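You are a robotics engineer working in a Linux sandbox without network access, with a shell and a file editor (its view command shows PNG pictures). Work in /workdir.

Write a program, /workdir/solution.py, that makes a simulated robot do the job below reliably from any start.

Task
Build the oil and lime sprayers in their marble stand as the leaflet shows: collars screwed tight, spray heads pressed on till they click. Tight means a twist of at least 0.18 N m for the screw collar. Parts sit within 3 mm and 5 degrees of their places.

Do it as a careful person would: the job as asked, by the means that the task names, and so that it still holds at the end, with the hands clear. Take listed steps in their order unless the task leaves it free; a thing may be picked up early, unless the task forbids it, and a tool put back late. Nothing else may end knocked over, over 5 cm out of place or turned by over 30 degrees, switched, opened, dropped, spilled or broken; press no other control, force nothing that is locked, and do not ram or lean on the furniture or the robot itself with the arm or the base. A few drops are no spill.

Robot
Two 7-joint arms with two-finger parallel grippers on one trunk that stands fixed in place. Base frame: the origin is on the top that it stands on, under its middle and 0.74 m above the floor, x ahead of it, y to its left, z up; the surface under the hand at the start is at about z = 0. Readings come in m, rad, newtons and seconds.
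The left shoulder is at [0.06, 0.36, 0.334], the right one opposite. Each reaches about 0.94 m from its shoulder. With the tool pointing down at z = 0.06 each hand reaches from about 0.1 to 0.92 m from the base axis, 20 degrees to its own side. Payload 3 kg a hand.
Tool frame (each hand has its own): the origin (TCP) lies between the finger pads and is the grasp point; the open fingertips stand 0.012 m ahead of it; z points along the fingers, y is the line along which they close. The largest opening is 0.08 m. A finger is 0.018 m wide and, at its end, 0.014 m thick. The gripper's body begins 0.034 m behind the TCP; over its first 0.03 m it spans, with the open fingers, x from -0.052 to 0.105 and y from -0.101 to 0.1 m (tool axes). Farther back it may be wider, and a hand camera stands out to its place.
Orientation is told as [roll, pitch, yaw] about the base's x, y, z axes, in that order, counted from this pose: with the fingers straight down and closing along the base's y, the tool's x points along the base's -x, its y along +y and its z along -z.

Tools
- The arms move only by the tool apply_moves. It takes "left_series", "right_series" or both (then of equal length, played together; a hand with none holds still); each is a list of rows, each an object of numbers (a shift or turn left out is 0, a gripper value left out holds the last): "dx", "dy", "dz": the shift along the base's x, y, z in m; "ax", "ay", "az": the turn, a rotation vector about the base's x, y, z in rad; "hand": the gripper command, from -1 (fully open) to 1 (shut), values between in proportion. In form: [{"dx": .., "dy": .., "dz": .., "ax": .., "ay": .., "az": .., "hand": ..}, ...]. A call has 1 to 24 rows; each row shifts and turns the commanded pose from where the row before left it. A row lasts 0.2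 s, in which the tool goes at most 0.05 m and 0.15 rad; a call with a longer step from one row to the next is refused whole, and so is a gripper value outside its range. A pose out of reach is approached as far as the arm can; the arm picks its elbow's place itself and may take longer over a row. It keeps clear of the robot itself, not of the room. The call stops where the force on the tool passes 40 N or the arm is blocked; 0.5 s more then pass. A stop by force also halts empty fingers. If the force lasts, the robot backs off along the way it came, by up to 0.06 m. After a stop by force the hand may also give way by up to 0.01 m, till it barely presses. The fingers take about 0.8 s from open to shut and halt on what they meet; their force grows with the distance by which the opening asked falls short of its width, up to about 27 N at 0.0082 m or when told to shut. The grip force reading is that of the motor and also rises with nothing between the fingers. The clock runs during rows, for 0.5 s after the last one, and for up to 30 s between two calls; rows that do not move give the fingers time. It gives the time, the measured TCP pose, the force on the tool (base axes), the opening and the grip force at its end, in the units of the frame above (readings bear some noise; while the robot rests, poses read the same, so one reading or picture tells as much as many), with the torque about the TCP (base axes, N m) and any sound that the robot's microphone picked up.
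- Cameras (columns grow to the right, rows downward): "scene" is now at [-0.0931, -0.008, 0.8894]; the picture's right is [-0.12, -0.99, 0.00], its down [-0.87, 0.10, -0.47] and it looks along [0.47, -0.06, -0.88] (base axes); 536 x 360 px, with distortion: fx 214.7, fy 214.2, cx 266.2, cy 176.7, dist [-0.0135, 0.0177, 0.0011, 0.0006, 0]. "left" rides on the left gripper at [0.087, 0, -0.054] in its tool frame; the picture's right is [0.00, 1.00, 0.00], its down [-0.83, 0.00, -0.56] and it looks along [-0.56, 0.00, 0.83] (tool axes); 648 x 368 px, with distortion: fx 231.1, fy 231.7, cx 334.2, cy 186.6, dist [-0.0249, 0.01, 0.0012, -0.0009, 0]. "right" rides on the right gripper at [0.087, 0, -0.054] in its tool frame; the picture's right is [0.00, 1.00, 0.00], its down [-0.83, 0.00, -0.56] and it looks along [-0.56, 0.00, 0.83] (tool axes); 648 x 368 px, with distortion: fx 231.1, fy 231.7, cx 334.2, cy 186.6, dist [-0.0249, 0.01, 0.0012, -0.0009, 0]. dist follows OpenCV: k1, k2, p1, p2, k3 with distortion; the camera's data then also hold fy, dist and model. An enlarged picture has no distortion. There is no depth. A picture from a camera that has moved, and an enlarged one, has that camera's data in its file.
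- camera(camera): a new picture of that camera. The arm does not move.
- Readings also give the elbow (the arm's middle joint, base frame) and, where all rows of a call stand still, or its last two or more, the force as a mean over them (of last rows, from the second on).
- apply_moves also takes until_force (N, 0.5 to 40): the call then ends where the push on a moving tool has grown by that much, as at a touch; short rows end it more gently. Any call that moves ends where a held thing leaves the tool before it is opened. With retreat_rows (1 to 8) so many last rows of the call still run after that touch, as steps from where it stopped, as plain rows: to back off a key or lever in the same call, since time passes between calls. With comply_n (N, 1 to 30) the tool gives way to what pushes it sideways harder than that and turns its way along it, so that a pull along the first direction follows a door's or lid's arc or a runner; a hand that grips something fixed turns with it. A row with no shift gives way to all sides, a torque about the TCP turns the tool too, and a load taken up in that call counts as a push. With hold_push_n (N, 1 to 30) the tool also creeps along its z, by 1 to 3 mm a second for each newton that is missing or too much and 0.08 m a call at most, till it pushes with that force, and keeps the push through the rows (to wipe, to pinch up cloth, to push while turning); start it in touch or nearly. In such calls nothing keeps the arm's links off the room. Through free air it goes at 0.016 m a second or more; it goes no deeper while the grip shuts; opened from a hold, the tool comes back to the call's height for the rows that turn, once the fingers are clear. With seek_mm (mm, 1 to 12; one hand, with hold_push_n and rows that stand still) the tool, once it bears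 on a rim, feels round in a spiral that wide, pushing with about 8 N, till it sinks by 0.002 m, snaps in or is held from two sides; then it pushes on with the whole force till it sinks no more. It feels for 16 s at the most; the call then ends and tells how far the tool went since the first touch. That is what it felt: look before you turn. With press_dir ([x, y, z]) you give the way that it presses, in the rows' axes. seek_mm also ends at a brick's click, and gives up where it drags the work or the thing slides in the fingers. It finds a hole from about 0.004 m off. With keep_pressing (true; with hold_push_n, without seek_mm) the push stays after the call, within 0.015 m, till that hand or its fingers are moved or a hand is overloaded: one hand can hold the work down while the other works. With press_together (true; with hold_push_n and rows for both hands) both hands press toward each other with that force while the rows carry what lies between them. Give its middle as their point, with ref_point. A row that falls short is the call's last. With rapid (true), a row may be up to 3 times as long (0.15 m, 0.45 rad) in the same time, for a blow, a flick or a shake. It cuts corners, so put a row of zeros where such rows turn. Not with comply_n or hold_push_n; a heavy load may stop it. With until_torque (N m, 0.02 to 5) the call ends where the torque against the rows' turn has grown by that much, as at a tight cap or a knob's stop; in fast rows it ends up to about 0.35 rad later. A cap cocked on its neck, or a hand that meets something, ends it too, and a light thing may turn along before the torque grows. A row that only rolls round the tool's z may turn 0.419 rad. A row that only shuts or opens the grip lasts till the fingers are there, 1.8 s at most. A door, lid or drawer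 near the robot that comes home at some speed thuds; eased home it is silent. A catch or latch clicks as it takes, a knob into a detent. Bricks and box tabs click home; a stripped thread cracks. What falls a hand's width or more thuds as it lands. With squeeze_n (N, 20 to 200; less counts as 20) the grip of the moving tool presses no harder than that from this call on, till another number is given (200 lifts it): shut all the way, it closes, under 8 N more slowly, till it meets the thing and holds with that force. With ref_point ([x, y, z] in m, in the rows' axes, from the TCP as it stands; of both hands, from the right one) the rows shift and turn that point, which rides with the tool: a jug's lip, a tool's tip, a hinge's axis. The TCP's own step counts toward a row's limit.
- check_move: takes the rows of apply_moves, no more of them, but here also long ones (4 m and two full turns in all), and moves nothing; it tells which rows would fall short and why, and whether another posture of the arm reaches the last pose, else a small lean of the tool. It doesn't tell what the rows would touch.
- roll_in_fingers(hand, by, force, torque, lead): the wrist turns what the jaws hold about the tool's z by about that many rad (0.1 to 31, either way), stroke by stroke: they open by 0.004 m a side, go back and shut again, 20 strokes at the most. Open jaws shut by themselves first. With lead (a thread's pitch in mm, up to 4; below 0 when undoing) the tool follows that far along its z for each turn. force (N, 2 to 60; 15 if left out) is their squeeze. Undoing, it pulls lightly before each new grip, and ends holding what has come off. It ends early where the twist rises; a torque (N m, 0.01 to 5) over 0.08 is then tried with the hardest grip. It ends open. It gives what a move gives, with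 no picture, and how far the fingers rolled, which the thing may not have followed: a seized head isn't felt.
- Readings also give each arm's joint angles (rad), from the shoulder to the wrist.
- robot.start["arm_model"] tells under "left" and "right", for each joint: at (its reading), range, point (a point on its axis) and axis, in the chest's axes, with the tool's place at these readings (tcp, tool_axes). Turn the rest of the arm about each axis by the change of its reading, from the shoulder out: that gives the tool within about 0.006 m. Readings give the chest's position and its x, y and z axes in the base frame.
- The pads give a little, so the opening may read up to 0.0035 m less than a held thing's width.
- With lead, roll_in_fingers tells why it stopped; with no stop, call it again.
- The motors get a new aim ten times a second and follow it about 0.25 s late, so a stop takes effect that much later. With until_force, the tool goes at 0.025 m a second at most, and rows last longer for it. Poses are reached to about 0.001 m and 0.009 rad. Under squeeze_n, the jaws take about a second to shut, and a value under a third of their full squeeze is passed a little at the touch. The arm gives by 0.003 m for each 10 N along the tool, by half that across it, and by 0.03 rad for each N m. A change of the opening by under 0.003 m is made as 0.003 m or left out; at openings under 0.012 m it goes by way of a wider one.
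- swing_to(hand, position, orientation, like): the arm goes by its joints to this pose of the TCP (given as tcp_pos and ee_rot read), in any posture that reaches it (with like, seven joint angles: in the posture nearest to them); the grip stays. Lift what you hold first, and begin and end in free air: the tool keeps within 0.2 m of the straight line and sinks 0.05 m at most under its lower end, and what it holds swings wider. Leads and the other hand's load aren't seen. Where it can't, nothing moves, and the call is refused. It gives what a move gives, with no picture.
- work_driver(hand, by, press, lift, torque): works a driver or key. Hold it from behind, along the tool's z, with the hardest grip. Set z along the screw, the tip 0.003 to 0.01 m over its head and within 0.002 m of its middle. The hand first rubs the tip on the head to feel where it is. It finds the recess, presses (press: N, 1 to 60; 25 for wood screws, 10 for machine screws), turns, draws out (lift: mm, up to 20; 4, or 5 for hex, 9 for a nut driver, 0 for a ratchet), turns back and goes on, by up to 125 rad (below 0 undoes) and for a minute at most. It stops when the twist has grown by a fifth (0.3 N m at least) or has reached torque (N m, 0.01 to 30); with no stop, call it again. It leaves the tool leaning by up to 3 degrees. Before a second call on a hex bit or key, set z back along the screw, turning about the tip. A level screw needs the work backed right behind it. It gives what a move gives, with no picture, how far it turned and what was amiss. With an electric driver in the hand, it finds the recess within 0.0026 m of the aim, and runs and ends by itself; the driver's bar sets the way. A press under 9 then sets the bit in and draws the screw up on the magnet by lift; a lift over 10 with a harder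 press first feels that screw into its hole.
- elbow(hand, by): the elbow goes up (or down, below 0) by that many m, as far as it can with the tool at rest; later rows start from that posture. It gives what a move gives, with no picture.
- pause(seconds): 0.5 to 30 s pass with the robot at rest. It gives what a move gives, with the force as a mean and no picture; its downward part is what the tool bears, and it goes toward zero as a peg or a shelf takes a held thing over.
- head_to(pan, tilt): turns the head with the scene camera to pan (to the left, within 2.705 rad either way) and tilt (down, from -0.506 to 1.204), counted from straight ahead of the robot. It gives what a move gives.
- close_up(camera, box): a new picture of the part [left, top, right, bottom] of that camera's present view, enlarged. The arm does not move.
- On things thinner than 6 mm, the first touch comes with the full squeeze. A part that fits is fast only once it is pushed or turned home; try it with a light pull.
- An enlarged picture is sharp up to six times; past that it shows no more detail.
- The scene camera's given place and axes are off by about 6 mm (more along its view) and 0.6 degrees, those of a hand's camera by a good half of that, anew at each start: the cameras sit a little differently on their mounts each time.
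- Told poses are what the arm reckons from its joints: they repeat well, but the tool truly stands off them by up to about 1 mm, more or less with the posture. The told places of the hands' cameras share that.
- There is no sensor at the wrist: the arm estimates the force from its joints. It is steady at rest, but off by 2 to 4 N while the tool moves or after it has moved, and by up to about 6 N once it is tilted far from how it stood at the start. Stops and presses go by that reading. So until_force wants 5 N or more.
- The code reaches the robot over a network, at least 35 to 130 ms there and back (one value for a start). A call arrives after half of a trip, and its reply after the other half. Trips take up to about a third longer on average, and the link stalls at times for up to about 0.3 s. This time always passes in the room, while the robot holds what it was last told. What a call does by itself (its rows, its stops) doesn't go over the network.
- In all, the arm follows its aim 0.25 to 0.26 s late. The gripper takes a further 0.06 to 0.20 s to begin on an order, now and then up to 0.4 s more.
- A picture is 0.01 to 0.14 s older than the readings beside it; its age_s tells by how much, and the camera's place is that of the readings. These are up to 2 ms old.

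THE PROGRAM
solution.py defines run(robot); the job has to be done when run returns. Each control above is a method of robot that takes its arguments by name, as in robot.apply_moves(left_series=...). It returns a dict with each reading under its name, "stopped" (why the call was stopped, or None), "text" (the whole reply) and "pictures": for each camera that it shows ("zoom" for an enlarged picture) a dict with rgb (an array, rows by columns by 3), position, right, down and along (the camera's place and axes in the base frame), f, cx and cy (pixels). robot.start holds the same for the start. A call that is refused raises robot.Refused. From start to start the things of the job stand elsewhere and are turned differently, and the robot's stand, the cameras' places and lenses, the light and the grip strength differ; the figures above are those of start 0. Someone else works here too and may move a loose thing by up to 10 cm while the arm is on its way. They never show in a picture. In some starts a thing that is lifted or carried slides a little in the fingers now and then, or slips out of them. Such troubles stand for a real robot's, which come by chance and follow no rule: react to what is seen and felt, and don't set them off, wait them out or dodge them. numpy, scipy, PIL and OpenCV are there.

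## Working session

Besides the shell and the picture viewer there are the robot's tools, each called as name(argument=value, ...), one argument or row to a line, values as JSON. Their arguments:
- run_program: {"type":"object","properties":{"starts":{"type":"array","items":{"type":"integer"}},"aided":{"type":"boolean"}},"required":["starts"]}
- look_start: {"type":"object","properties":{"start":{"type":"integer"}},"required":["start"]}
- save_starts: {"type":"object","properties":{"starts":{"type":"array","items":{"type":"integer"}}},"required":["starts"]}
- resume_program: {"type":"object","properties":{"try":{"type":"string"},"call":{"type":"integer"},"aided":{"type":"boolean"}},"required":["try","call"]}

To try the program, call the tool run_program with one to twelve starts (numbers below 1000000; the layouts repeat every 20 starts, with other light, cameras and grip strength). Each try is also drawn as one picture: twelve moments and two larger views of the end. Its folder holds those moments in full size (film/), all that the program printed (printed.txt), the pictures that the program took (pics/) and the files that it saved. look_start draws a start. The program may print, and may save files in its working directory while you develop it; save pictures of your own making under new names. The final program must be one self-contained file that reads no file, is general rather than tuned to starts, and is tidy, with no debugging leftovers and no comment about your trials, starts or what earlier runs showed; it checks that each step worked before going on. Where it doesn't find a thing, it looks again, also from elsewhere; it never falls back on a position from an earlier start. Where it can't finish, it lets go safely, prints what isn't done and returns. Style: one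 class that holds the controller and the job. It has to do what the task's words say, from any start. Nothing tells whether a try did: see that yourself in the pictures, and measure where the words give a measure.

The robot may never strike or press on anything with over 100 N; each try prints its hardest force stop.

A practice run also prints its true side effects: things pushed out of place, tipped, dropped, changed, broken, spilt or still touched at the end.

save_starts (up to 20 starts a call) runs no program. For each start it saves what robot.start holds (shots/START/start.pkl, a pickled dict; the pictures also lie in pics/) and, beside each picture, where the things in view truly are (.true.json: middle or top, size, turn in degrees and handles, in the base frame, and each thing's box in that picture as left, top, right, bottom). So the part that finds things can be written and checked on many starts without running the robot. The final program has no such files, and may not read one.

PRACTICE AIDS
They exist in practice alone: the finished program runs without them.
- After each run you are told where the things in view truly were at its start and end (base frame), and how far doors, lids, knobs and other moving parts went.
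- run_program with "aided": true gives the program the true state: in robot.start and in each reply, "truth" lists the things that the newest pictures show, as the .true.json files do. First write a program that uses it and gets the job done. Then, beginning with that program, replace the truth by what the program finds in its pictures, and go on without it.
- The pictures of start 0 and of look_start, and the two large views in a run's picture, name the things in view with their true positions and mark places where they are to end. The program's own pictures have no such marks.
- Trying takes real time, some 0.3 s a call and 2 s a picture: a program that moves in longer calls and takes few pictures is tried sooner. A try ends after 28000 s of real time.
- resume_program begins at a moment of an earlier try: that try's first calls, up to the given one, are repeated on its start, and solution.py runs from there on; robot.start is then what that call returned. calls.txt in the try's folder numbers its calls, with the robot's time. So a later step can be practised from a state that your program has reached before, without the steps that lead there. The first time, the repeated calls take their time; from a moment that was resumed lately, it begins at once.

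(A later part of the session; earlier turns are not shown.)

run_program(
  starts=[81,87,88,96],
  aided=true,
)

```text
start 81: the program ran to its end; ended at 752 s after 454 calls; force stops 0; side effects: none; picture: runs/047_start81/film.png
truly, at the start (base frame, m): marble stand middle [0.288, -0.035, 0.015], turned -14.0 degrees; oil sprayer bottle middle [0.365, 0.27, 0.056], turned -90.0 degrees; spray pump middle [0.357, -0.166, 0.074], turned -87.0 degrees; lime juice bottle middle [0.365, 0.18, 0.056], turned -90.0 degrees; spray pump middle [0.36, -0.238, 0.074], turned -87.0 degrees; screw collar middle [0.266, -0.167, 0.012], turned -87.0 degrees; yellow spray head middle [0.277, 0.185, 0.013], turned -90.0 degrees; screw collar middle [0.27, -0.246, 0.012], turned -87.0 degrees; green spray head middle [0.277, 0.265, 0.013], turned -90.0 degrees; pump holder middle [0.358, -0.202, 0.056], turned -87.0 degrees; orange napkin middle [0.464, -0.425, 0.019], its own corners [[0.526, -0.39, 0.018], [0.559, -0.511, 0.021], [0.444, -0.545, 0.001], [0.387, -0.32, 0.001]], 38% lying open; sprayer leaflet middle [0.57, -0.005, 0.133], turned -81.0 degrees; black tray middle [0.313, -0.204, 0.007], turned -87.0 degrees; grey tray middle [0.325, 0.225, 0.007], turned -90.0 degrees
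truly, at the end (base frame, m): marble stand middle [0.287, -0.038, 0.015], turned -20.0 degrees; oil sprayer bottle middle [0.252, -0.025, 0.06], turned -109.0 degrees; lime juice bottle middle [0.322, -0.051, 0.06], turned -108.0 degrees; spray pump middle [0.322, -0.051, 0.079], turned -104.0 degrees; screw collar middle [0.252, -0.025, 0.109], turned -93.0 degrees; yellow spray head middle [0.252, -0.026, 0.139], turned -20.0 degrees; screw collar middle [0.322, -0.051, 0.109], turned 85.0 degrees; green spray head middle [0.322, -0.051, 0.139], turned -20.0 degrees
179 pump check_grip; 179 pump carry; 240 pump check_grip; 240 pump carry; 299 collar check_grip; 299 collar carry; 440 collar check_grip; 440 collar carry; 618 head check_grip; 618 head carry; 700 head check_grip; 700 head carry;

start 87: the program ran to its end; ended at 798 s after 518 calls; force stops 0; side effects: none; picture: runs/047_start87/film.png
truly, at the start (base frame, m): marble stand middle [0.343, -0.035, 0.015], turned 77.0 degrees; oil sprayer bottle middle [0.365, 0.22, 0.056], turned -90.0 degrees; spray pump middle [0.372, -0.216, 0.074], turned -89.0 degrees; lime juice bottle middle [0.365, 0.13, 0.056], turned -90.0 degrees; spray pump middle [0.372, -0.288, 0.074], turned -89.0 degrees; screw collar middle [0.282, -0.213, 0.012], turned -89.0 degrees; yellow spray head middle [0.277, 0.135, 0.013], turned -90.0 degrees; screw collar middle [0.283, -0.293, 0.012], turned -89.0 degrees; green spray head middle [0.277, 0.215, 0.013], turned -90.0 degrees; pump holder middle [0.372, -0.252, 0.056], turned -89.0 degrees; sprayer leaflet middle [0.564, -0.048, 0.133], turned -94.0 degrees; black tray middle [0.327, -0.252, 0.007], turned -89.0 degrees; orange napkin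 middle [0.464, -0.475, 0.019], its own corners [[0.527, -0.44, 0.018], [0.559, -0.561, 0.021], [0.444, -0.595, 0.001], [0.387, -0.37, 0.001]], 38% lying open; grey tray middle [0.325, 0.175, 0.007], turned -90.0 degrees
truly, at the end (base frame, m): marble stand middle [0.343, -0.035, 0.015], turned 76.0 degrees; oil sprayer bottle middle [0.334, -0.071, 0.06], turned -13.0 degrees; lime juice bottle middle [0.351, 0.001, 0.06], turned -102.0 degrees; spray pump middle [0.351, 0.001, 0.079], turned -13.0 degrees; screw collar middle [0.334, -0.071, 0.109], turned -87.0 degrees; yellow spray head middle [0.333, -0.071, 0.139], turned 76.0 degrees; screw collar middle [0.351, 0.001, 0.109], turned -179.0 degrees; green spray head middle [0.351, 0.001, 0.139], turned 76.0 degrees
156 pump check_grip; 156 pump carry; 212 pump check_grip; 212 pump carry; 268 collar check_grip; 268 collar carry; 396 collar check_grip; 396 collar carry; 555 head check_grip; 555 head carry; 639 head check_grip; 639 head carry; 688 head insert; 764 head inspect;

start 88: the program ran to its end; ended at 727 s after 463 calls; force stops 0; side effects: none; picture: runs/047_start88/film.png
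truly, at the start (base frame, m): marble stand middle [0.352, 0.016, 0.015], turned -74.0 degrees; oil sprayer bottle middle [0.365, 0.27, 0.056], turned -90.0 degrees; spray pump middle [0.372, -0.151, 0.074], turned -91.0 degrees; lime juice bottle middle [0.365, 0.18, 0.056], turned -90.0 degrees; spray pump middle [0.37, -0.223, 0.074], turned -91.0 degrees; screw collar middle [0.282, -0.145, 0.012], turned -91.0 degrees; yellow spray head middle [0.277, 0.185, 0.013], turned -90.0 degrees; screw collar middle [0.28, -0.225, 0.012], turned -91.0 degrees; green spray head middle [0.277, 0.265, 0.013], turned -90.0 degrees; pump holder middle [0.371, -0.187, 0.056], turned -91.0 degrees; sprayer leaflet middle [0.574, 0.094, 0.133], turned -87.0 degrees; black tray middle [0.326, -0.186, 0.007], turned -91.0 degrees; orange napkin middle [0.464, -0.425, 0.019], its own corners [[0.526, -0.39, 0.018], [0.559, -0.511, 0.021], [0.444, -0.545, 0.001], [0.387, -0.32, 0.001]], 38% lying open; grey tray middle [0.325, 0.225, 0.007], turned -90.0 degrees
truly, at the end (base frame, m): marble stand middle [0.351, 0.016, 0.015], turned -75.0 degrees; oil sprayer bottle middle [0.341, 0.052, 0.06], turned -165.0 degrees; lime juice bottle middle [0.361, -0.019, 0.06], turned -74.0 degrees; spray pump middle [0.361, -0.019, 0.079], turned -166.0 degrees; screw collar middle [0.361, -0.019, 0.109], turned -51.0 degrees; yellow spray head middle [0.34, 0.052, 0.139], turned -75.0 degrees; screw collar middle [0.341, 0.052, 0.109], turned -150.0 degrees; green spray head middle [0.361, -0.019, 0.139], turned -76.0 degrees
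157 pump check_grip; 157 pump carry; 212 pump check_grip; 212 pump carry; 278 collar check_grip; 278 collar carry; 428 collar check_grip; 428 collar carry; 596 head check_grip; 596 head carry; 673 head check_grip; 673 head carry;

start 96: the program ran to its end; ended at 763 s after 463 calls; force stops 0; side effects: none; picture: runs/047_start96/film.png
truly, at the start (base frame, m): marble stand middle [0.35, -0.099, 0.015], turned 150.0 degrees; oil sprayer bottle middle [0.352, 0.15, 0.056], turned -81.0 degrees; spray pump middle [0.371, -0.269, 0.074], turned -98.0 degrees; lime juice bottle middle [0.367, 0.061, 0.056], turned -81.0 degrees; spray pump middle [0.361, -0.34, 0.074], turned -98.0 degrees; screw collar middle [0.282, -0.253, 0.012], turned -98.0 degrees; yellow spray head middle [0.279, 0.052, 0.013], turned -81.0 degrees; screw collar middle [0.271, -0.332, 0.012], turned -98.0 degrees; green spray head middle [0.266, 0.131, 0.013], turned -81.0 degrees; orange napkin middle [0.464, -0.525, 0.019], its own corners [[0.527, -0.49, 0.018], [0.559, -0.611, 0.021], [0.444, -0.645, 0.001], [0.387, -0.42, 0.001]], 38% lying open; sprayer leaflet middle [0.578, -0.07, 0.133], turned -87.0 degrees; pump holder middle [0.366, -0.304, 0.056], turned -98.0 degrees; black tray middle [0.321, -0.298, 0.007], turned -98.0 degrees; grey tray middle [0.32, 0.099, 0.007], turned -81.0 degrees
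truly, at the end (base frame, m): marble stand middle [0.351, -0.099, 0.015], turned 150.0 degrees; oil sprayer bottle middle [0.383, -0.118, 0.06], turned 150.0 degrees; spray pump middle [0.319, -0.082, 0.079], turned -113.0 degrees; lime juice bottle middle [0.319, -0.081, 0.06], turned -30.0 degrees; spray pump middle [0.383, -0.118, 0.079], turned -117.0 degrees; screw collar middle [0.383, -0.118, 0.109], turned 79.0 degrees; yellow spray head middle [0.383, -0.118, 0.139], turned 151.0 degrees; screw collar middle [0.319, -0.081, 0.109], turned -107.0 degrees; green spray head middle [0.319, -0.082, 0.139], turned 150.0 degrees
166 pump check_grip; 166 pump carry; 225 pump check_grip; 225 pump carry; 272 collar look_round; 292 collar check_grip; 292 collar carry; 445 collar check_grip; 445 collar carry; 627 head check_grip; 627 head carry; 709 head check_grip; 709 head carry;
```

```bash
cd /workdir && ls && wc -l job.py mot.py vis.py
```

```text
aided.py
ba.py
build.py
cast.pkl
collect.py
cols.pkl
dev.py
dev_d.py
dev_w.py
exp1.py
hy.sh
job.py
job_v1.bak
lib0.py
mont.py
mot.py
mot_v1.bak
mounts.pkl
ms.py
my
pics
pk.py
runs
sec.sh
shots
side.py
sl.py
sol_dev.bak
solution.py
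start0
sub.py
t1.py
t10.py
t11.py
t12.py
t13.py
t14.py
t15.py
t16.py
t17.py
t18.py
t19.py
t2.py
t20.py
t21.py
t22.py
t23.py
t24.py
t25.py
t26.py
t27.py
t28.py
t29.py
t3.py
t30.py
t31.py
t32.py
t33.py
t34.py
t35.py
t36.py
t4.py
t5.py
t6.py
t7.py
t8.py
t9.py
t_check.py
top.py
tv.py
vis.py
wm.py
wv.py
ctx3: dims fixed, leaflet/arm base shapes, gap/has_room, nozzle_turn added to vis.py (+-1deg). job.py = full job; dev.py = logging wrapper (python3 build.py job.py dev.py); final: python3 build.py job.py
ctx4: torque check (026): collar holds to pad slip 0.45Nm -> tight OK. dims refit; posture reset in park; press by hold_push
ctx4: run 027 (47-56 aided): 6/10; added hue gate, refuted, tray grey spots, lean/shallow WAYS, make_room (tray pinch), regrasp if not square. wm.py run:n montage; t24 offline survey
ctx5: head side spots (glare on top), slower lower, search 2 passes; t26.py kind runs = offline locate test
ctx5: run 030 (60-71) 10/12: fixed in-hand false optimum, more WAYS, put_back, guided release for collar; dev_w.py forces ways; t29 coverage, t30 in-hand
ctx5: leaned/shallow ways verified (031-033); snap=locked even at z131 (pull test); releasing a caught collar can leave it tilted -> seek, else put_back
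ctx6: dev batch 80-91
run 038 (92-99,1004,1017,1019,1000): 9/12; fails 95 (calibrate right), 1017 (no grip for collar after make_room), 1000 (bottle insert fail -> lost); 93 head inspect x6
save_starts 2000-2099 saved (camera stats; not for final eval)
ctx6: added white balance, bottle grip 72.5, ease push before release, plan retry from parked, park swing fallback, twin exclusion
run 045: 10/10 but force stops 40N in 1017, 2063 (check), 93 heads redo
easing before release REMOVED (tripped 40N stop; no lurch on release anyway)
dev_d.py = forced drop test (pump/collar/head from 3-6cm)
  600 job.py
  163 mot.py
  413 vis.py
 1176 total
```

```bash
cd /workdir && cat job.py
```

```text
"""Builds the oil and lime sprayers in their marble stand.

Things are found by laying wire models of them on the edges in the pictures: first roughly with
the scene camera, then closely with the hand cameras, whose mounts are measured on the stand.
The parts go in as the leaflet shows: bottles, pumps, collars, spray heads. Each step is checked
by feel and by sight, and is done over where it did not work.
"""
from mot import *
#>>CONST

# In the leaflet's order. grip: the TCP's height over the part's foot; opening: of the jaws round
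# it; width: their reading on it. Heights of its foot over the table: entry, where it first meets
# the sprayer; seat, where it rests in it; home, where it ends.
PARTS = {
    'bottle': dict(height=0.104, grip=0.0725, opening=0.062, width=0.0439, entry=0.030, seat=0.008, home=0.008),
    'pump': dict(height=0.122, grip=0.110, opening=0.030, width=0.0119, entry=0.112, seat=0.018, home=0.018),
    'collar': dict(height=0.016, grip=0.0145, opening=0.042, width=0.0325, entry=0.140, seat=0.110, home=0.101),
    'head': dict(height=0.018, grip=0.015, opening=0.032, width=0.0182, entry=0.140, seat=0.1313, home=0.130),
}
SPRAYERS = {'yellow': ('oil', -0.037), 'green': ('lime', 0.037)}  # colour: name, pocket along the stand
TRAY_FLOOR = 0.004
TRAY_SIZE = np.array([0.09, 0.1])  # half length, half width
# Ways to take a flat part, the plainest first: the hand's lean, and how much higher it grips.
WAYS = ((0.0, 0.0), (-0.2, 0.002), (0.2, 0.002), (0.0, 0.008), (-0.38, 0.004), (0.38, 0.004),
        (-0.2, 0.0095), (0.2, 0.0095), (-0.38, 0.011), (0.38, 0.011))
CARRY = 0.17  # a foot at this height clears everything on the trays and in the stand
WORK_AREA = np.array([0.31, 0.0, 0.05])
TIGHT = (0.35, 0.35, 0.35, 0.3, 0.27)  # N m asked of a collar in turn: well over 0.18, as the reading is rough

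# The share of its outline that a picture must confirm for a thing to count as found.
FOUND = {'leaflet': 0.45, 'stand': 0.48, 'holder': 0.45, 'tray': 0.45,
         'bottle': 0.38, 'pump': 0.25, 'collar': 0.5, 'head': 0.48}
#>>CLASS
class J(Motion):
    """The controller and the job."""

    def __init__(self, robot):
        self.robot, self.now = robot, dict(robot.start)
        self.working, self.held, self.lean = None, None, 0.0
        self.shapes = {kind: self.build_shape(spec) for kind, spec in SHAPES.items()}
        self.gains = {camera: self.balance(picture) for camera, picture in robot.start['pictures'].items()}
        self.mounts = {camera: np.zeros(6) for camera in self.gains}
        self.leaflet = self.thing('leaflet', [0, 0, 0], -np.pi / 2)
        self.stand = self.thing('stand', [0, 0, 0])
        self.holder = self.thing('holder', [0, 0, TRAY_FLOOR])
        self.trays = [self.thing('tray', [0, 0, 0]) for _ in range(2)]
        self.parts = {(kind, colour): self.thing(kind, [0, 0, TRAY_FLOOR], colour=colour)
                      for kind in PARTS for colour in SPRAYERS}
        bases = [dict(self.thing('arm base', [0.06, 0.36 * side, 0]), match=1.0) for side in SIDES.values()]
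        self.world = [*bases, self.leaflet, self.stand, self.holder, *self.trays, *self.parts.values()]

    # ---------------------------------------------------------------- finding

    def others(self, thing):
        """The things whose places are known, but for this one and what it carries."""
        return [t for t in self.world if t['match'] and t is not thing and t['on'] is not thing]

    def riders(self, thing):
        return [t for t in self.world if t['on'] is thing]

    def update(self, thing, found):
        """Take a new pose for a thing; what it carries goes along."""
        spin = found['R'] @ thing['R'].T
        for rider in self.riders(thing):
            rider.update(p=found['p'] + spin @ (rider['p'] - thing['p']), R=spin @ rider['R'])
        thing.update(p=found['p'], R=found['R'], match=found['match'])

    def tray_under(self, point):
        for tray in self.trays:
            if tray['match'] and (np.abs((point - tray['p']) @ tray['R'])[:2] < TRAY_SIZE).all():
                return tray

    def doubt(self, thing):
        """What speaks against a place that a wide search has turned up."""
        astray = thing['kind'] in PARTS and not self.tray_under(thing['p'])
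        return 0.2 * (astray + sum(np.linalg.norm(thing['p'] - place) < 0.02 for place in thing['refuted']))

    def locate(self, thing, view, span, swing=0.1, guess=None):
        """Look for an upright thing within span and swing of where it is thought to be."""
        shape, others, is_wide = self.shapes[thing['kind']], self.others(thing), np.max(span) > 0.03
        guess = dict(thing, p=np.array(thing['p'] if guess is None else guess), R=turn(self.heading(thing)), match=0.0)
        spread = [0.004, 0.004, 0, 0, 0, 0.05 if shape['period'] else 0]
        screens, count = (others, 6) if is_wide else (others + self.riders(thing), 2)
        fits = []
        for trial in self.candidates(view, guess, np.ones(2) * span, swing, screens, count):
            spin = trial['R'] @ thing['R'].T
            riders = [dict(t, p=trial['p'] + spin @ (t['p'] - thing['p']), R=spin @ t['R']) for t in self.riders(thing)]
            rough = self.fit(trial, [view], spread, others + riders)
            reach = 1.5 * shape['grain']
            fits += [rough, self.refine(rough, view, [(-reach, reach)] * 2 + [(0, 0)], spread, others + riders)]
        trust = lambda found: found['match'] - is_wide * self.doubt(found)
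        best = max(fits, key=trust, default=guess)
        if trust(best) < FOUND[thing['kind']]:
            return False
        if is_wide and thing['kind'] in PARTS:
            best['p'][2] = TRAY_FLOOR if self.tray_under(best['p']) else 0.0
        self.update(thing, best)
        if is_wide:
            self.locate(thing, view, min(0.03, 8 * shape['grain']), 0.05)
        return True

    def overviews(self):
        """Pictures of the whole work area, first from the head and then from each hand."""
        self.use(None)
        yield self.look('scene', WORK_AREA, 0.27)
        for y in (0.22, -0.22):
            yield self.look('scene', WORK_AREA + [0, y, 0], 0.17)
        for hand, side in SIDES.items():
            self.use(hand)
            for y in (0.0, -0.2 * side):
                self.move(hand, [0.28, y, 0.32], self.winding(hand, [0.28, y], 0.0)[0])
                yield self.look(hand, [0.3, y, 0], 0.3)

    def search(self, things):
        """Find things wherever they are in the work area."""
        for thing in things:
            thing['match'] = 0.0
        for _ in range(2):
            for view in self.overviews():
                for thing in things:
                    if not thing['match']:
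                        self.locate(thing, view, (0.2, 0.44), np.pi, [*WORK_AREA[:2], thing['p'][2]])
                if all(thing['match'] for thing in things):
                    return
            for thing in things:
                thing['refuted'].clear()
        missing = sorted({thing['kind'] for thing in things if not thing['match']})
        raise RuntimeError('could not find: ' + ', '.join(missing))

    def survey(self):
        """Find everything, and learn how the cameras sit on their mounts."""
        for hand in SIDES:
            self.park(hand)
        view = self.look('scene', WORK_AREA + [0.1, 0, 0.05], 0.42)
        self.locate(self.leaflet, view, (0.14, 0.25), 0.7, [0.55, 0, 0])
        parts = lambda kind: [self.parts[kind, colour] for colour in SPRAYERS]
        self.search([self.stand, self.holder, *self.trays, *parts('bottle'), *parts('collar'), *parts('head')])
        for pump, x in zip(parts('pump'), (-0.036, 0.036)):
            pump.update(p=self.holder['p'] + self.holder['R'] @ [x, 0, 0.009], match=self.holder['match'], on=self.holder)
        error = self.calibrate('left')
        self.mounts['scene'][:3] += error @ view['axes']
        for thing in self.others(self.stand):
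            if thing['kind'] != 'arm base':
                thing['p'] = thing['p'] + error
        self.calibrate('right')

    def calibrate(self, hand):
        """Fit a hand camera's mount to views of the stand; gives how far the stand was from its estimate."""
        for _ in range(3):
            self.use(hand)
            self.mounts[hand] = np.zeros(6)
            distance, bearing = self.from_shoulder(hand, self.stand['p'])
            middle = self.stand['p'] + turn(bearing)[:, 0] * max(0.0, 0.33 - distance)
            others, views, fits = self.others(self.stand), [], []
            for aside, height, yaw in ((0.04, 0.26, 0), (-0.04, 0.2, 0), (0, 0.155, 0), (0, 0.155, 1.5), (0, 0.155, -1.5)):
                self.move(hand, middle + [0, aside * SIDES[hand], height], yaw * SIDES[hand], width=0.08)
                views.append(self.look(hand, self.stand['p'], 0.1))
                fits += [self.fit(trial, views[-1:], [0.004, 0.004, 0.004, 0.02, 0.02, 0.05], others)
                         for trial in self.candidates(views[-1], self.stand, (0.022, 0.022), 0.06, others, 1)]
            if len(fits) == len(views):
                stand = self.fit(self.reconcile(views, fits), views, [0.003, 0.003, 0, 0, 0, 0.03], others,
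                                 mount_spread=[0.002] * 3 + [0.006] * 3)
                checks = [self.fit(stand, [view], [0.0005] * 3 + [0] * 3, others, reaches=(0.4,)) for view in views]
                if all(check['match'] > 0.55 for check in checks):
                    error = stand['p'] - self.stand['p']
                    self.update(self.stand, stand)
                    return error
            self.mounts[hand] = np.zeros(6)
            self.search([self.stand])
        raise RuntimeError(f'could not measure the {hand} camera on the stand')

    def reconcile(self, views, fits):
        """Set the camera's mount so that one upright stand explains the fits of all views; gives that stand."""
        camera, points = views[0]['camera'], self.shapes['stand']['points'][::20]
        seen = [self.project(view, points @ fit['R'].T + fit['p']) for view, fit in zip(views, fits)]

        def misses(x):
            placed = points @ turn(x[8]).T + [x[6], x[7], 0]
            rows = [0.2 * (self.project(view, placed, x[:6]) - pixels).ravel() for view, pixels in zip(views, seen)]
            return np.concatenate([*rows, x[:3] / 0.004, x[3:6] / 0.008])

        first = np.r_[np.zeros(6), self.stand['p'][:2], self.heading(self.stand)]
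        x = least_squares(misses, first, loss='soft_l1', x_scale=0.01).x
        self.mounts[camera] = x[:6]
        return self.thing('stand', [x[6], x[7], 0], x[8])

    def look_round(self, hand, thing):
        """Bring a thing and its neighbours up to date from above; tells whether it was near its old place."""
        anchor, before = thing['on'] or thing, thing['p'].copy()
        view = self.look(hand, thing['p'] * [1, 1, 0.5], 0.15)
        if not (self.locate(anchor, view, 0.015) or self.locate(anchor, view, 0.11, np.pi)):
            anchor['refuted'].append(anchor['p'])
            self.search([anchor])
            return False
        for other in self.others(anchor):
            near = np.linalg.norm((other['p'] - thing['p'])[:2]) < 0.16
            if near and not other['on'] and other['kind'] not in ('leaflet', 'arm base') and not self.is_held(other):
                spread = [0.004, 0.004, 0, 0, 0, 0.03 if self.shapes[other['kind']]['period'] else 0]
                found = self.fit(other, [view], spread, self.others(other) + self.riders(other))
                if found['match'] > FOUND[other['kind']]:
                    self.update(other, found)
                elif self.in_plain_sight(view, other):
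                    self.locate(other, view, 0.11, np.pi)
        return np.linalg.norm(thing['p'] - before) < 0.015

    def in_plain_sight(self, view, thing):
        whole = len(self.outline(view, thing)[0])
        pixels = self.outline(view, thing, self.others(thing) + view['blockers'])[1]
        return self.inside(view, pixels).sum() > 0.7 * whole

    def close_look(self, hand, part):
        """A picture of what shows of a part from above."""
        height = PARTS[part['kind']]['height']
        depth, radius = {'bottle': (0.045, 0.06), 'pump': (0.02, 0.035)}.get(part['kind'], (0.009, 0.03))
        return self.look(hand, part['p'] + part['R'][:, 2] * (height - depth), radius)

    def read_nozzle(self, hand, head, height):
        """Look at a head from one side after another, till its nozzle has been seen from near its front."""
        yaw = self.yaw(hand)
        for _ in range(5):
            self.move(hand, [*head['p'][:2], height], self.winding(hand, head['p'], yaw)[0])
            view = self.close_look(hand, head)
            if not self.locate(head, view, 0.008):
                return False
            angle = self.nozzle_turn(view, head)
            if angle is None:
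                yaw += 2.1
                continue
            head['R'] = turn(angle) @ head['R']
            yaw = self.heading(head) + np.pi / 2
            if abs(wrap(yaw - self.yaw(hand))) < 0.6:
                return True
        return angle is not None

    # ---------------------------------------------------------------- taking a part

    def pocket(self, part):
        return self.stand['p'] + self.stand['R'] @ [SPRAYERS[part['colour']][1], 0, 0]

    def is_held(self, part):
        return bool(self.held) and self.held['part'] is part

    def is_seated(self, part):
        return (np.linalg.norm((part['p'] - self.pocket(part))[:2]) < 0.003
                and part['p'][2] < PARTS[part['kind']]['seat'] + 0.002)

    def grips(self, hand, part, source, goal, lean):
        """Pairs of yaws to take a part with and to set it in with, the roomiest and handiest first."""
        kind, own, wanted = part['kind'], self.heading(part), self.heading(self.stand)
        opening, others = PARTS[kind]['opening'], self.others(part)

        def rate(point, yaw):
            yaw, winding = self.winding(hand, point, yaw)
            room = self.clearance(point, turn(yaw, lean), opening, others)
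            return yaw, room, 100 * max(0.0, 0.015 - room) + 10 * max(0.0, winding - 2.5)

        options = []
        quarters = [rate(goal, wanted + k * np.pi / 2) for k in range(4)]
        for offset in np.radians(np.arange(0, 360, 90 if kind == 'bottle' else 5)):
            take, room, cost = rate(source, own + offset)
            if kind == 'head':
                cost += 0.5 * abs(wrap(offset - np.pi / 2)) + (abs(np.sin(offset)) < 0.6)
            elif kind == 'pump':
                cost += 0.5 * abs(np.cos(take - self.heading(self.holder)))
            for put, put_room, put_cost in [rate(goal, wanted + offset)] if kind == 'head' else quarters:
                if kind != 'head':
                    put_cost += 0.3 * (1 + np.cos(put - wanted) * np.sign(SPRAYERS[part['colour']][1]))
                if min(room, put_room) > 0.001:
                    effort = 0.1 * abs(put - take) + 0.05 * abs(take - self.yaw(hand))
< truncated lines 270-308 >
...']}")
        return grip

    def rim_grips(self, tray, shift):
        """Places and yaws to pinch a tray's rim with, that have room before and after a shift; the best first."""
        load = [thing for thing in self.others(tray) if self.tray_under(thing['p']) is tray]
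        fixed = [thing for thing in self.others(tray) if not any(thing is rider for rider in load)]
        options = []
        for x, y in AROUND:
            for along in np.arange(-0.06, 0.061, 0.01):
                point = tray['p'] + tray['R'] @ np.r_[(TRAY_SIZE - 0.004) * [x, y] + along * np.array([y, x]), 0.018]
                for yaw in self.heading(tray) + abs(x) * np.pi / 2 + np.array([0, np.pi]):
                    room = min(self.clearance(point, turn(yaw), 0.022, load + fixed),
                               self.clearance(point + shift, turn(yaw), 0.022, fixed))
                    if room > 0.003:
                        options.append((abs(along) - 5 * min(room, 0.02), *point, yaw))
        return [(np.array(point), yaw) for _, *point, yaw in sorted(options)], load

    def make_room(self, part):
        """Draw the tray of a part that is hemmed in a little away from the nearer arm's base; once for a tray."""
        tray = self.tray_under(part['p'])
        if not tray or tray.get('drawn'):
            return False
        tray['drawn'] = True
        away = turn(self.from_shoulder('left' if part['p'][1] > 0 else 'right', part['p'])[1])[:, 0]
        rim = self.shapes['tray']['points'] @ tray['R'].T + tray['p']
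        neighbours = [thing for thing in self.others(tray) if thing['p'][2] == 0]
        for shift in np.outer([0.04, 0.033, 0.026, 0.02], away):
            if self.gap(np.c_[(rim + shift)[:, :2], np.tile([0.004, 0, 0.013], (len(rim), 1))], neighbours) < 0:
                continue
            options, load = self.rim_grips(tray, shift)
            for point, yaw in options:
                for hand in self.hands_for(point, point + shift):
                    self.make_ready(hand)
                    yaw = self.winding(hand, point, yaw)[0]
                    if self.reaches(hand, point, yaw) and self.reaches(hand, point + shift, yaw):
                        return self.draw_tray(hand, tray, load, point, yaw, shift)
        return False

    def draw_tray(self, hand, tray, load, point, yaw, shift):
        """Pinch a tray's rim and slide the tray with its load; tells whether it went."""
        before = tray['p'].copy()
        self.hover(hand, point, yaw, 0.022)
        self.locate(tray, self.look(hand, tray['p'], 0.16), 0.015)
        point, before = point + tray['p'] - before, tray['p'].copy()
        if self.settle(hand, point + [0, 0, 0.025], yaw) and not self.lower(hand, 0.025, 8)['stopped']:
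            self.jaws(hand, 0)
            if self.opening(hand) > 0.002:
                self.play(hand, [self.row(*shift / 12)] * 12, until_force=20)
            self.jaws(hand, 0.022)
        gone = (self.tcp(hand) - point) * [1, 1, 0]
        self.rise(hand, 0.21)
        for thing in [tray, *load]:
            thing['p'] = thing['p'] + gone
        self.look_round(hand, tray)
        return np.linalg.norm(tray['p'] - before) > 0.01

    def hover(self, hand, point, yaw, width=None, lean=0.0):
        """Go over a point at a height that clears everything."""
        height = max(0.21, point[2] + 0.09)
        self.rise(hand, 0.21)
        self.lean = lean
        return self.move(hand, [*point[:2], height], yaw, width)

    def grasp(self, part):
        """Find a part afresh and close a hand on it; gives that hand."""
        spec = PARTS[part['kind']]
        top = lambda: part['p'] + [0, 0, spec['height']]
        for _ in range(8):
            hand, yaw = itemgetter('hand', 'yaw')(self.plan(part))
            self.hover(hand, top(), yaw, spec['opening'])
            if not self.look_round(hand, part):
                continue
            if part['kind'] == 'head' and not self.read_nozzle(hand, part, max(0.16, top()[2] + 0.04)):
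                continue
            grip = self.plan(part)
            hand, yaw, before = grip['hand'], grip['yaw'], self.heading(part)
            self.hover(hand, top(), yaw, spec['opening'], grip['lean'])
            self.move(hand, top() + [0, 0, 0.035], yaw)
            if not self.locate(part, self.close_look(hand, part), 0.004, 0.05):
                continue
            if not self.settle(hand, top() + [0, 0, 0.018], yaw + wrap(self.heading(part) - before)):
                continue
            if self.lower(hand, self.tcp(hand)[2] - part['p'][2] - grip['height'], 8)['stopped']:
                continue
            self.jaws(hand, 0)
            if abs(self.opening(hand) - spec['width']) < 0.0025:
                self.held = dict(grip, part=part, source=part['p'].copy(), on=part['on'])
                self.take_hold(hand, part)
                return hand
            self.jaws(hand, spec['opening'])
        raise RuntimeError(f"could not take hold of the {part['kind']}")

    def take_hold(self, hand, part):
        """Note how the part lies in the hand."""
        axes = self.attitude(hand)
        self.held.update(p=(part['p'] - self.tcp(hand)) @ axes, R=axes.T @ part['R'])
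        part['on'] = None

    def still_holds(self, hand, part):
        return self.opening(hand) > PARTS[part['kind']]['width'] - 0.003

    def check_grip(self, hand, part):
        """See how the part lies in the fingers now, for it may have slid; tells whether it is there."""
        if not self.still_holds(hand, part):
            return False
        view, axes, others = self.close_look(hand, part), turn(self.yaw(hand)), self.others(part)
        spread = [0.002, 0.0015, 0.004, 0, 0, 0.02 if part['kind'] == 'bottle' else 0]
        fits = [self.fit(part, [view], spread, others, axes, reaches=(0.5, 0.3)),
                *(self.refine(part, view, [(-x, x), (-0.0025, 0.0025), (-0.01, 0.004)], spread, others, axes)
                  for x in (0.001, 0.006))]
        best = max(fits, key=itemgetter('match'))
        if best['match'] > FOUND[part['kind']]:
            angle = self.nozzle_turn(view, best) if part['kind'] == 'head' else None
            part.update(best, R=best['R'] @ turn(angle if angle and abs(angle) > 0.12 else 0.0))
            self.take_hold(hand, part)
        return True

    def release(self, hand, part):
        self.jaws(hand, min(PARTS[part['kind']]['opening'], PARTS[part['kind']]['width'] + 0.014))
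        self.held = None

    def put_back(self, hand, part):
        """Set the held part down where it was taken from."""
        source, height, yaw, support = itemgetter('source', 'height', 'yaw', 'on')(self.held)
        self.rise(hand, CARRY + height, step=0.02)
        self.move(hand, [*source[:2], CARRY + height], yaw, step=0.03)
        self.lower(hand, part['p'][2] - source[2] + 0.003, 7)
        self.release(hand, part)
        part.update(p=source, on=support)

    def give_up_grip(self, hand, part):
        """The part has slipped out: it is next looked for under the hand, on what it was lifted from."""
        source = self.held['source']
        self.held = None
        part['p'] = np.r_[self.tcp(hand)[:2], source[2]]

    # ---------------------------------------------------------------- setting it in

    def carry(self, hand, part):
        """Bring the held part over its pocket, following the stand if that is moved."""
        height = CARRY + self.held['height']
        self.rise(hand, height, step=0.02)
        for _ in range(5):
            if not self.check_grip(hand, part):
                return False
            place = self.pocket(part) + [0, 0, PARTS[part['kind']]['home'] + self.held['height']]
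            yaw = self.winding(hand, place, self.heading(self.stand) + self.held['twist'])[0]
            if not self.reaches(hand, place, yaw, self.lean):
                self.park(hand)
            self.move(hand, [*place[:2], height], yaw, step=0.03)
            if not self.still_holds(hand, part):
                return False
            if self.find_stand(hand, 0.006, 0.05) and np.linalg.norm((self.pocket(part) - self.tcp(hand))[:2]) < 0.008:
                return self.check_grip(hand, part)
        raise RuntimeError('could not bring a part over the stand')

    def find_stand(self, hand, span, swing):
        """Bring the stand's place up to date; tells whether it was near the old one."""
        view = self.look(hand, self.stand['p'] + [0, 0, 0.02], 0.1)
        return self.locate(self.stand, view, span, swing) or self.look_round(hand, self.stand)

    def align(self, hand, part, foot):
        """Move the hand so that the held part stands upright on that point, turned as the stand wants it."""
        period = {'bottle': np.pi / 2, 'head': 2 * np.pi}.get(part['kind'])
        yaw = self.yaw(hand) + (wrap(self.heading(self.stand) - self.heading(part), period) if period else 0.0)
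        return self.settle(hand, foot - turn(yaw, self.lean) @ self.held['p'], yaw)

    def target(self, hand, part):
        """The axis that the held part must go down on: that of the pocket, or of the pump that stands in it."""
        if part['kind'] in ('bottle', 'pump'):
            return self.pocket(part)[:2]
        pump = self.parts['pump', part['colour']]
        self.align(hand, part, [*pump['p'][:2], 0.152])
        view = self.look(hand, pump['p'] + [0, 0, 0.105], 0.028)
        found = self.refine(pump, view, [(-0.003, 0.003)] * 2 + [(0, 0)], [0.001, 0.001, 0, 0, 0, 0], self.others(pump))
        if found['match'] > FOUND['pump']:
            self.update(pump, found)
        return pump['p'][:2]

    def insert(self, hand, part):
        """Lower the held part onto its seat, feeling for the way if it catches; tells whether it got there."""
        spec = PARTS[part['kind']]
        if not self.align(hand, part, [*self.target(hand, part), spec['entry'] + 0.005]):
            return False
        touched = self.lower(hand, part['p'][2] - spec['seat'] + 0.006, 7)['stopped']
        if not self.is_down(hand, part) and self.still_holds(hand, part):
            self.play(hand, [{}] * 3, hold_push_n=10, seek_mm=3, press_dir=[0, 0, -1])
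        return bool(touched) and self.is_down(hand, part)

    def is_down(self, hand, part):
        """Whether the held part is as low as its seat, if need be after a look for a slide in the fingers."""
        limit = PARTS[part['kind']]['seat'] + 0.002
        if part['p'][2] > limit:
            self.check_grip(hand, part)
        return self.still_holds(hand, part) and part['p'][2] < limit

    def make_fast(self, hand, part):
        """Screw or press the seated part home, if it needs that and lies square in the hand; tells whether it is fast."""
        fasten = {'collar': self.screw, 'head': self.press}.get(part['kind'])
        is_square = not self.lean and np.linalg.norm(self.held['p'] + [0, 0, PARTS[part['kind']]['grip']]) < 0.003
        return fasten is None or (is_square and fasten(hand, part))

    def screw(self, hand, collar):
        """Turn the collar down till the twist reaches the torque asked for."""
        for torque in TIGHT:
            reply = self.act('roll_in_fingers', hand=hand, by=24, force=60, torque=torque, lead=3)
            if 'torque asked' in reply['text']:
                return True
        return False

    def press(self, hand, head):
        """Turn the head's nozzle to the front and press the head on till it clicks."""
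        self.align(hand, head, head['p'])
        for force in (25, 28, 30):
            self.play(hand, [{}] * 12, hold_push_n=force)
            if head['clicked']:
                return True
        return False

    def inspect(self, hand, part, fast):
        """Look at a part that was let go over its pocket; tells whether it is fast and sits where it should."""
        spec = PARTS[part['kind']]
        height = max(0.165, spec['home'] + spec['height'] + 0.04)
        spread = [0.001, 0.001, 0.008, 0, 0, 0.02 if part['kind'] == 'bottle' else 0]
        self.rise(hand, height, step=0.02)
        self.lean = 0.0
        for aside in (0.0, 1.6, 1.6):
            self.move(hand, [*part['p'][:2], height], self.winding(hand, part['p'], self.yaw(hand) + aside)[0], 0.08)
            part['on'] = self.stand
            self.find_stand(hand, 0.012, 0.25)
            part['p'] = self.pocket(part) + [0, 0, spec['home']]
            found = self.refine(part, self.close_look(hand, part), [(-0.002, 0.002)] * 2 + [(-0.002, 0.022)],
                                spread, self.others(part))
            if found['match'] > FOUND[part['kind']]:
                break
        else:
            part.update(p=np.r_[part['p'][:2], TRAY_FLOOR], on=None)
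            self.search([part])
            return False
        self.update(part, found)
        rest = spec['home' if fast else 'seat']
        if abs(part['p'][2] - rest) < 0.002:
            part['p'][2] = rest
        if not fast or part['p'][2] > rest:
            return False
        return part['kind'] != 'head' or (self.read_nozzle(hand, part, height)
                                          and abs(wrap(self.heading(part) - self.heading(self.stand))) < 0.05)

    # ---------------------------------------------------------------- the job

    def install(self, part):
        """Take a part, set it in, make it fast and look that it is so; else try again."""
        for _ in range(6):
            hand = self.grasp(part)
            seated = self.is_seated(part)
            for _ in range(3 if part['kind'] == 'pump' else 1):
                if not seated and self.still_holds(hand, part) and self.carry(hand, part):
                    seated = self.insert(hand, part)
            if not self.still_holds(hand, part):
                self.give_up_grip(hand, part)
            elif not seated:
                self.put_back(hand, part)
            else:
                fast = self.make_fast(hand, part)
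                self.release(hand, part)
                if self.inspect(hand, part, fast):
                    return
        raise RuntimeError(f"the {part['kind']} would not go home")

    def stand_down(self):
        """Put back what is still held, and take the hands away."""
        if self.held:
            self.put_back(self.held['hand'], self.held['part'])
        self.use(None)

    def build(self):
        steps = list(self.parts)
        try:
            self.survey()
            for colour in SPRAYERS:
                self.plan(self.parts['collar', colour])  # makes room, if need be, while the stand is still empty
            while steps:
                self.install(self.parts[steps[0]])
                steps.pop(0)
        except Exception as trouble:
            print(f'Stopped: {trouble}.')
            print('Not done: ' + ', '.join(f'{SPRAYERS[colour][0]} {kind}' for kind, colour in steps) + '.')
        self.stand_down()


def run(robot):
    Sprayers(robot).build()
```

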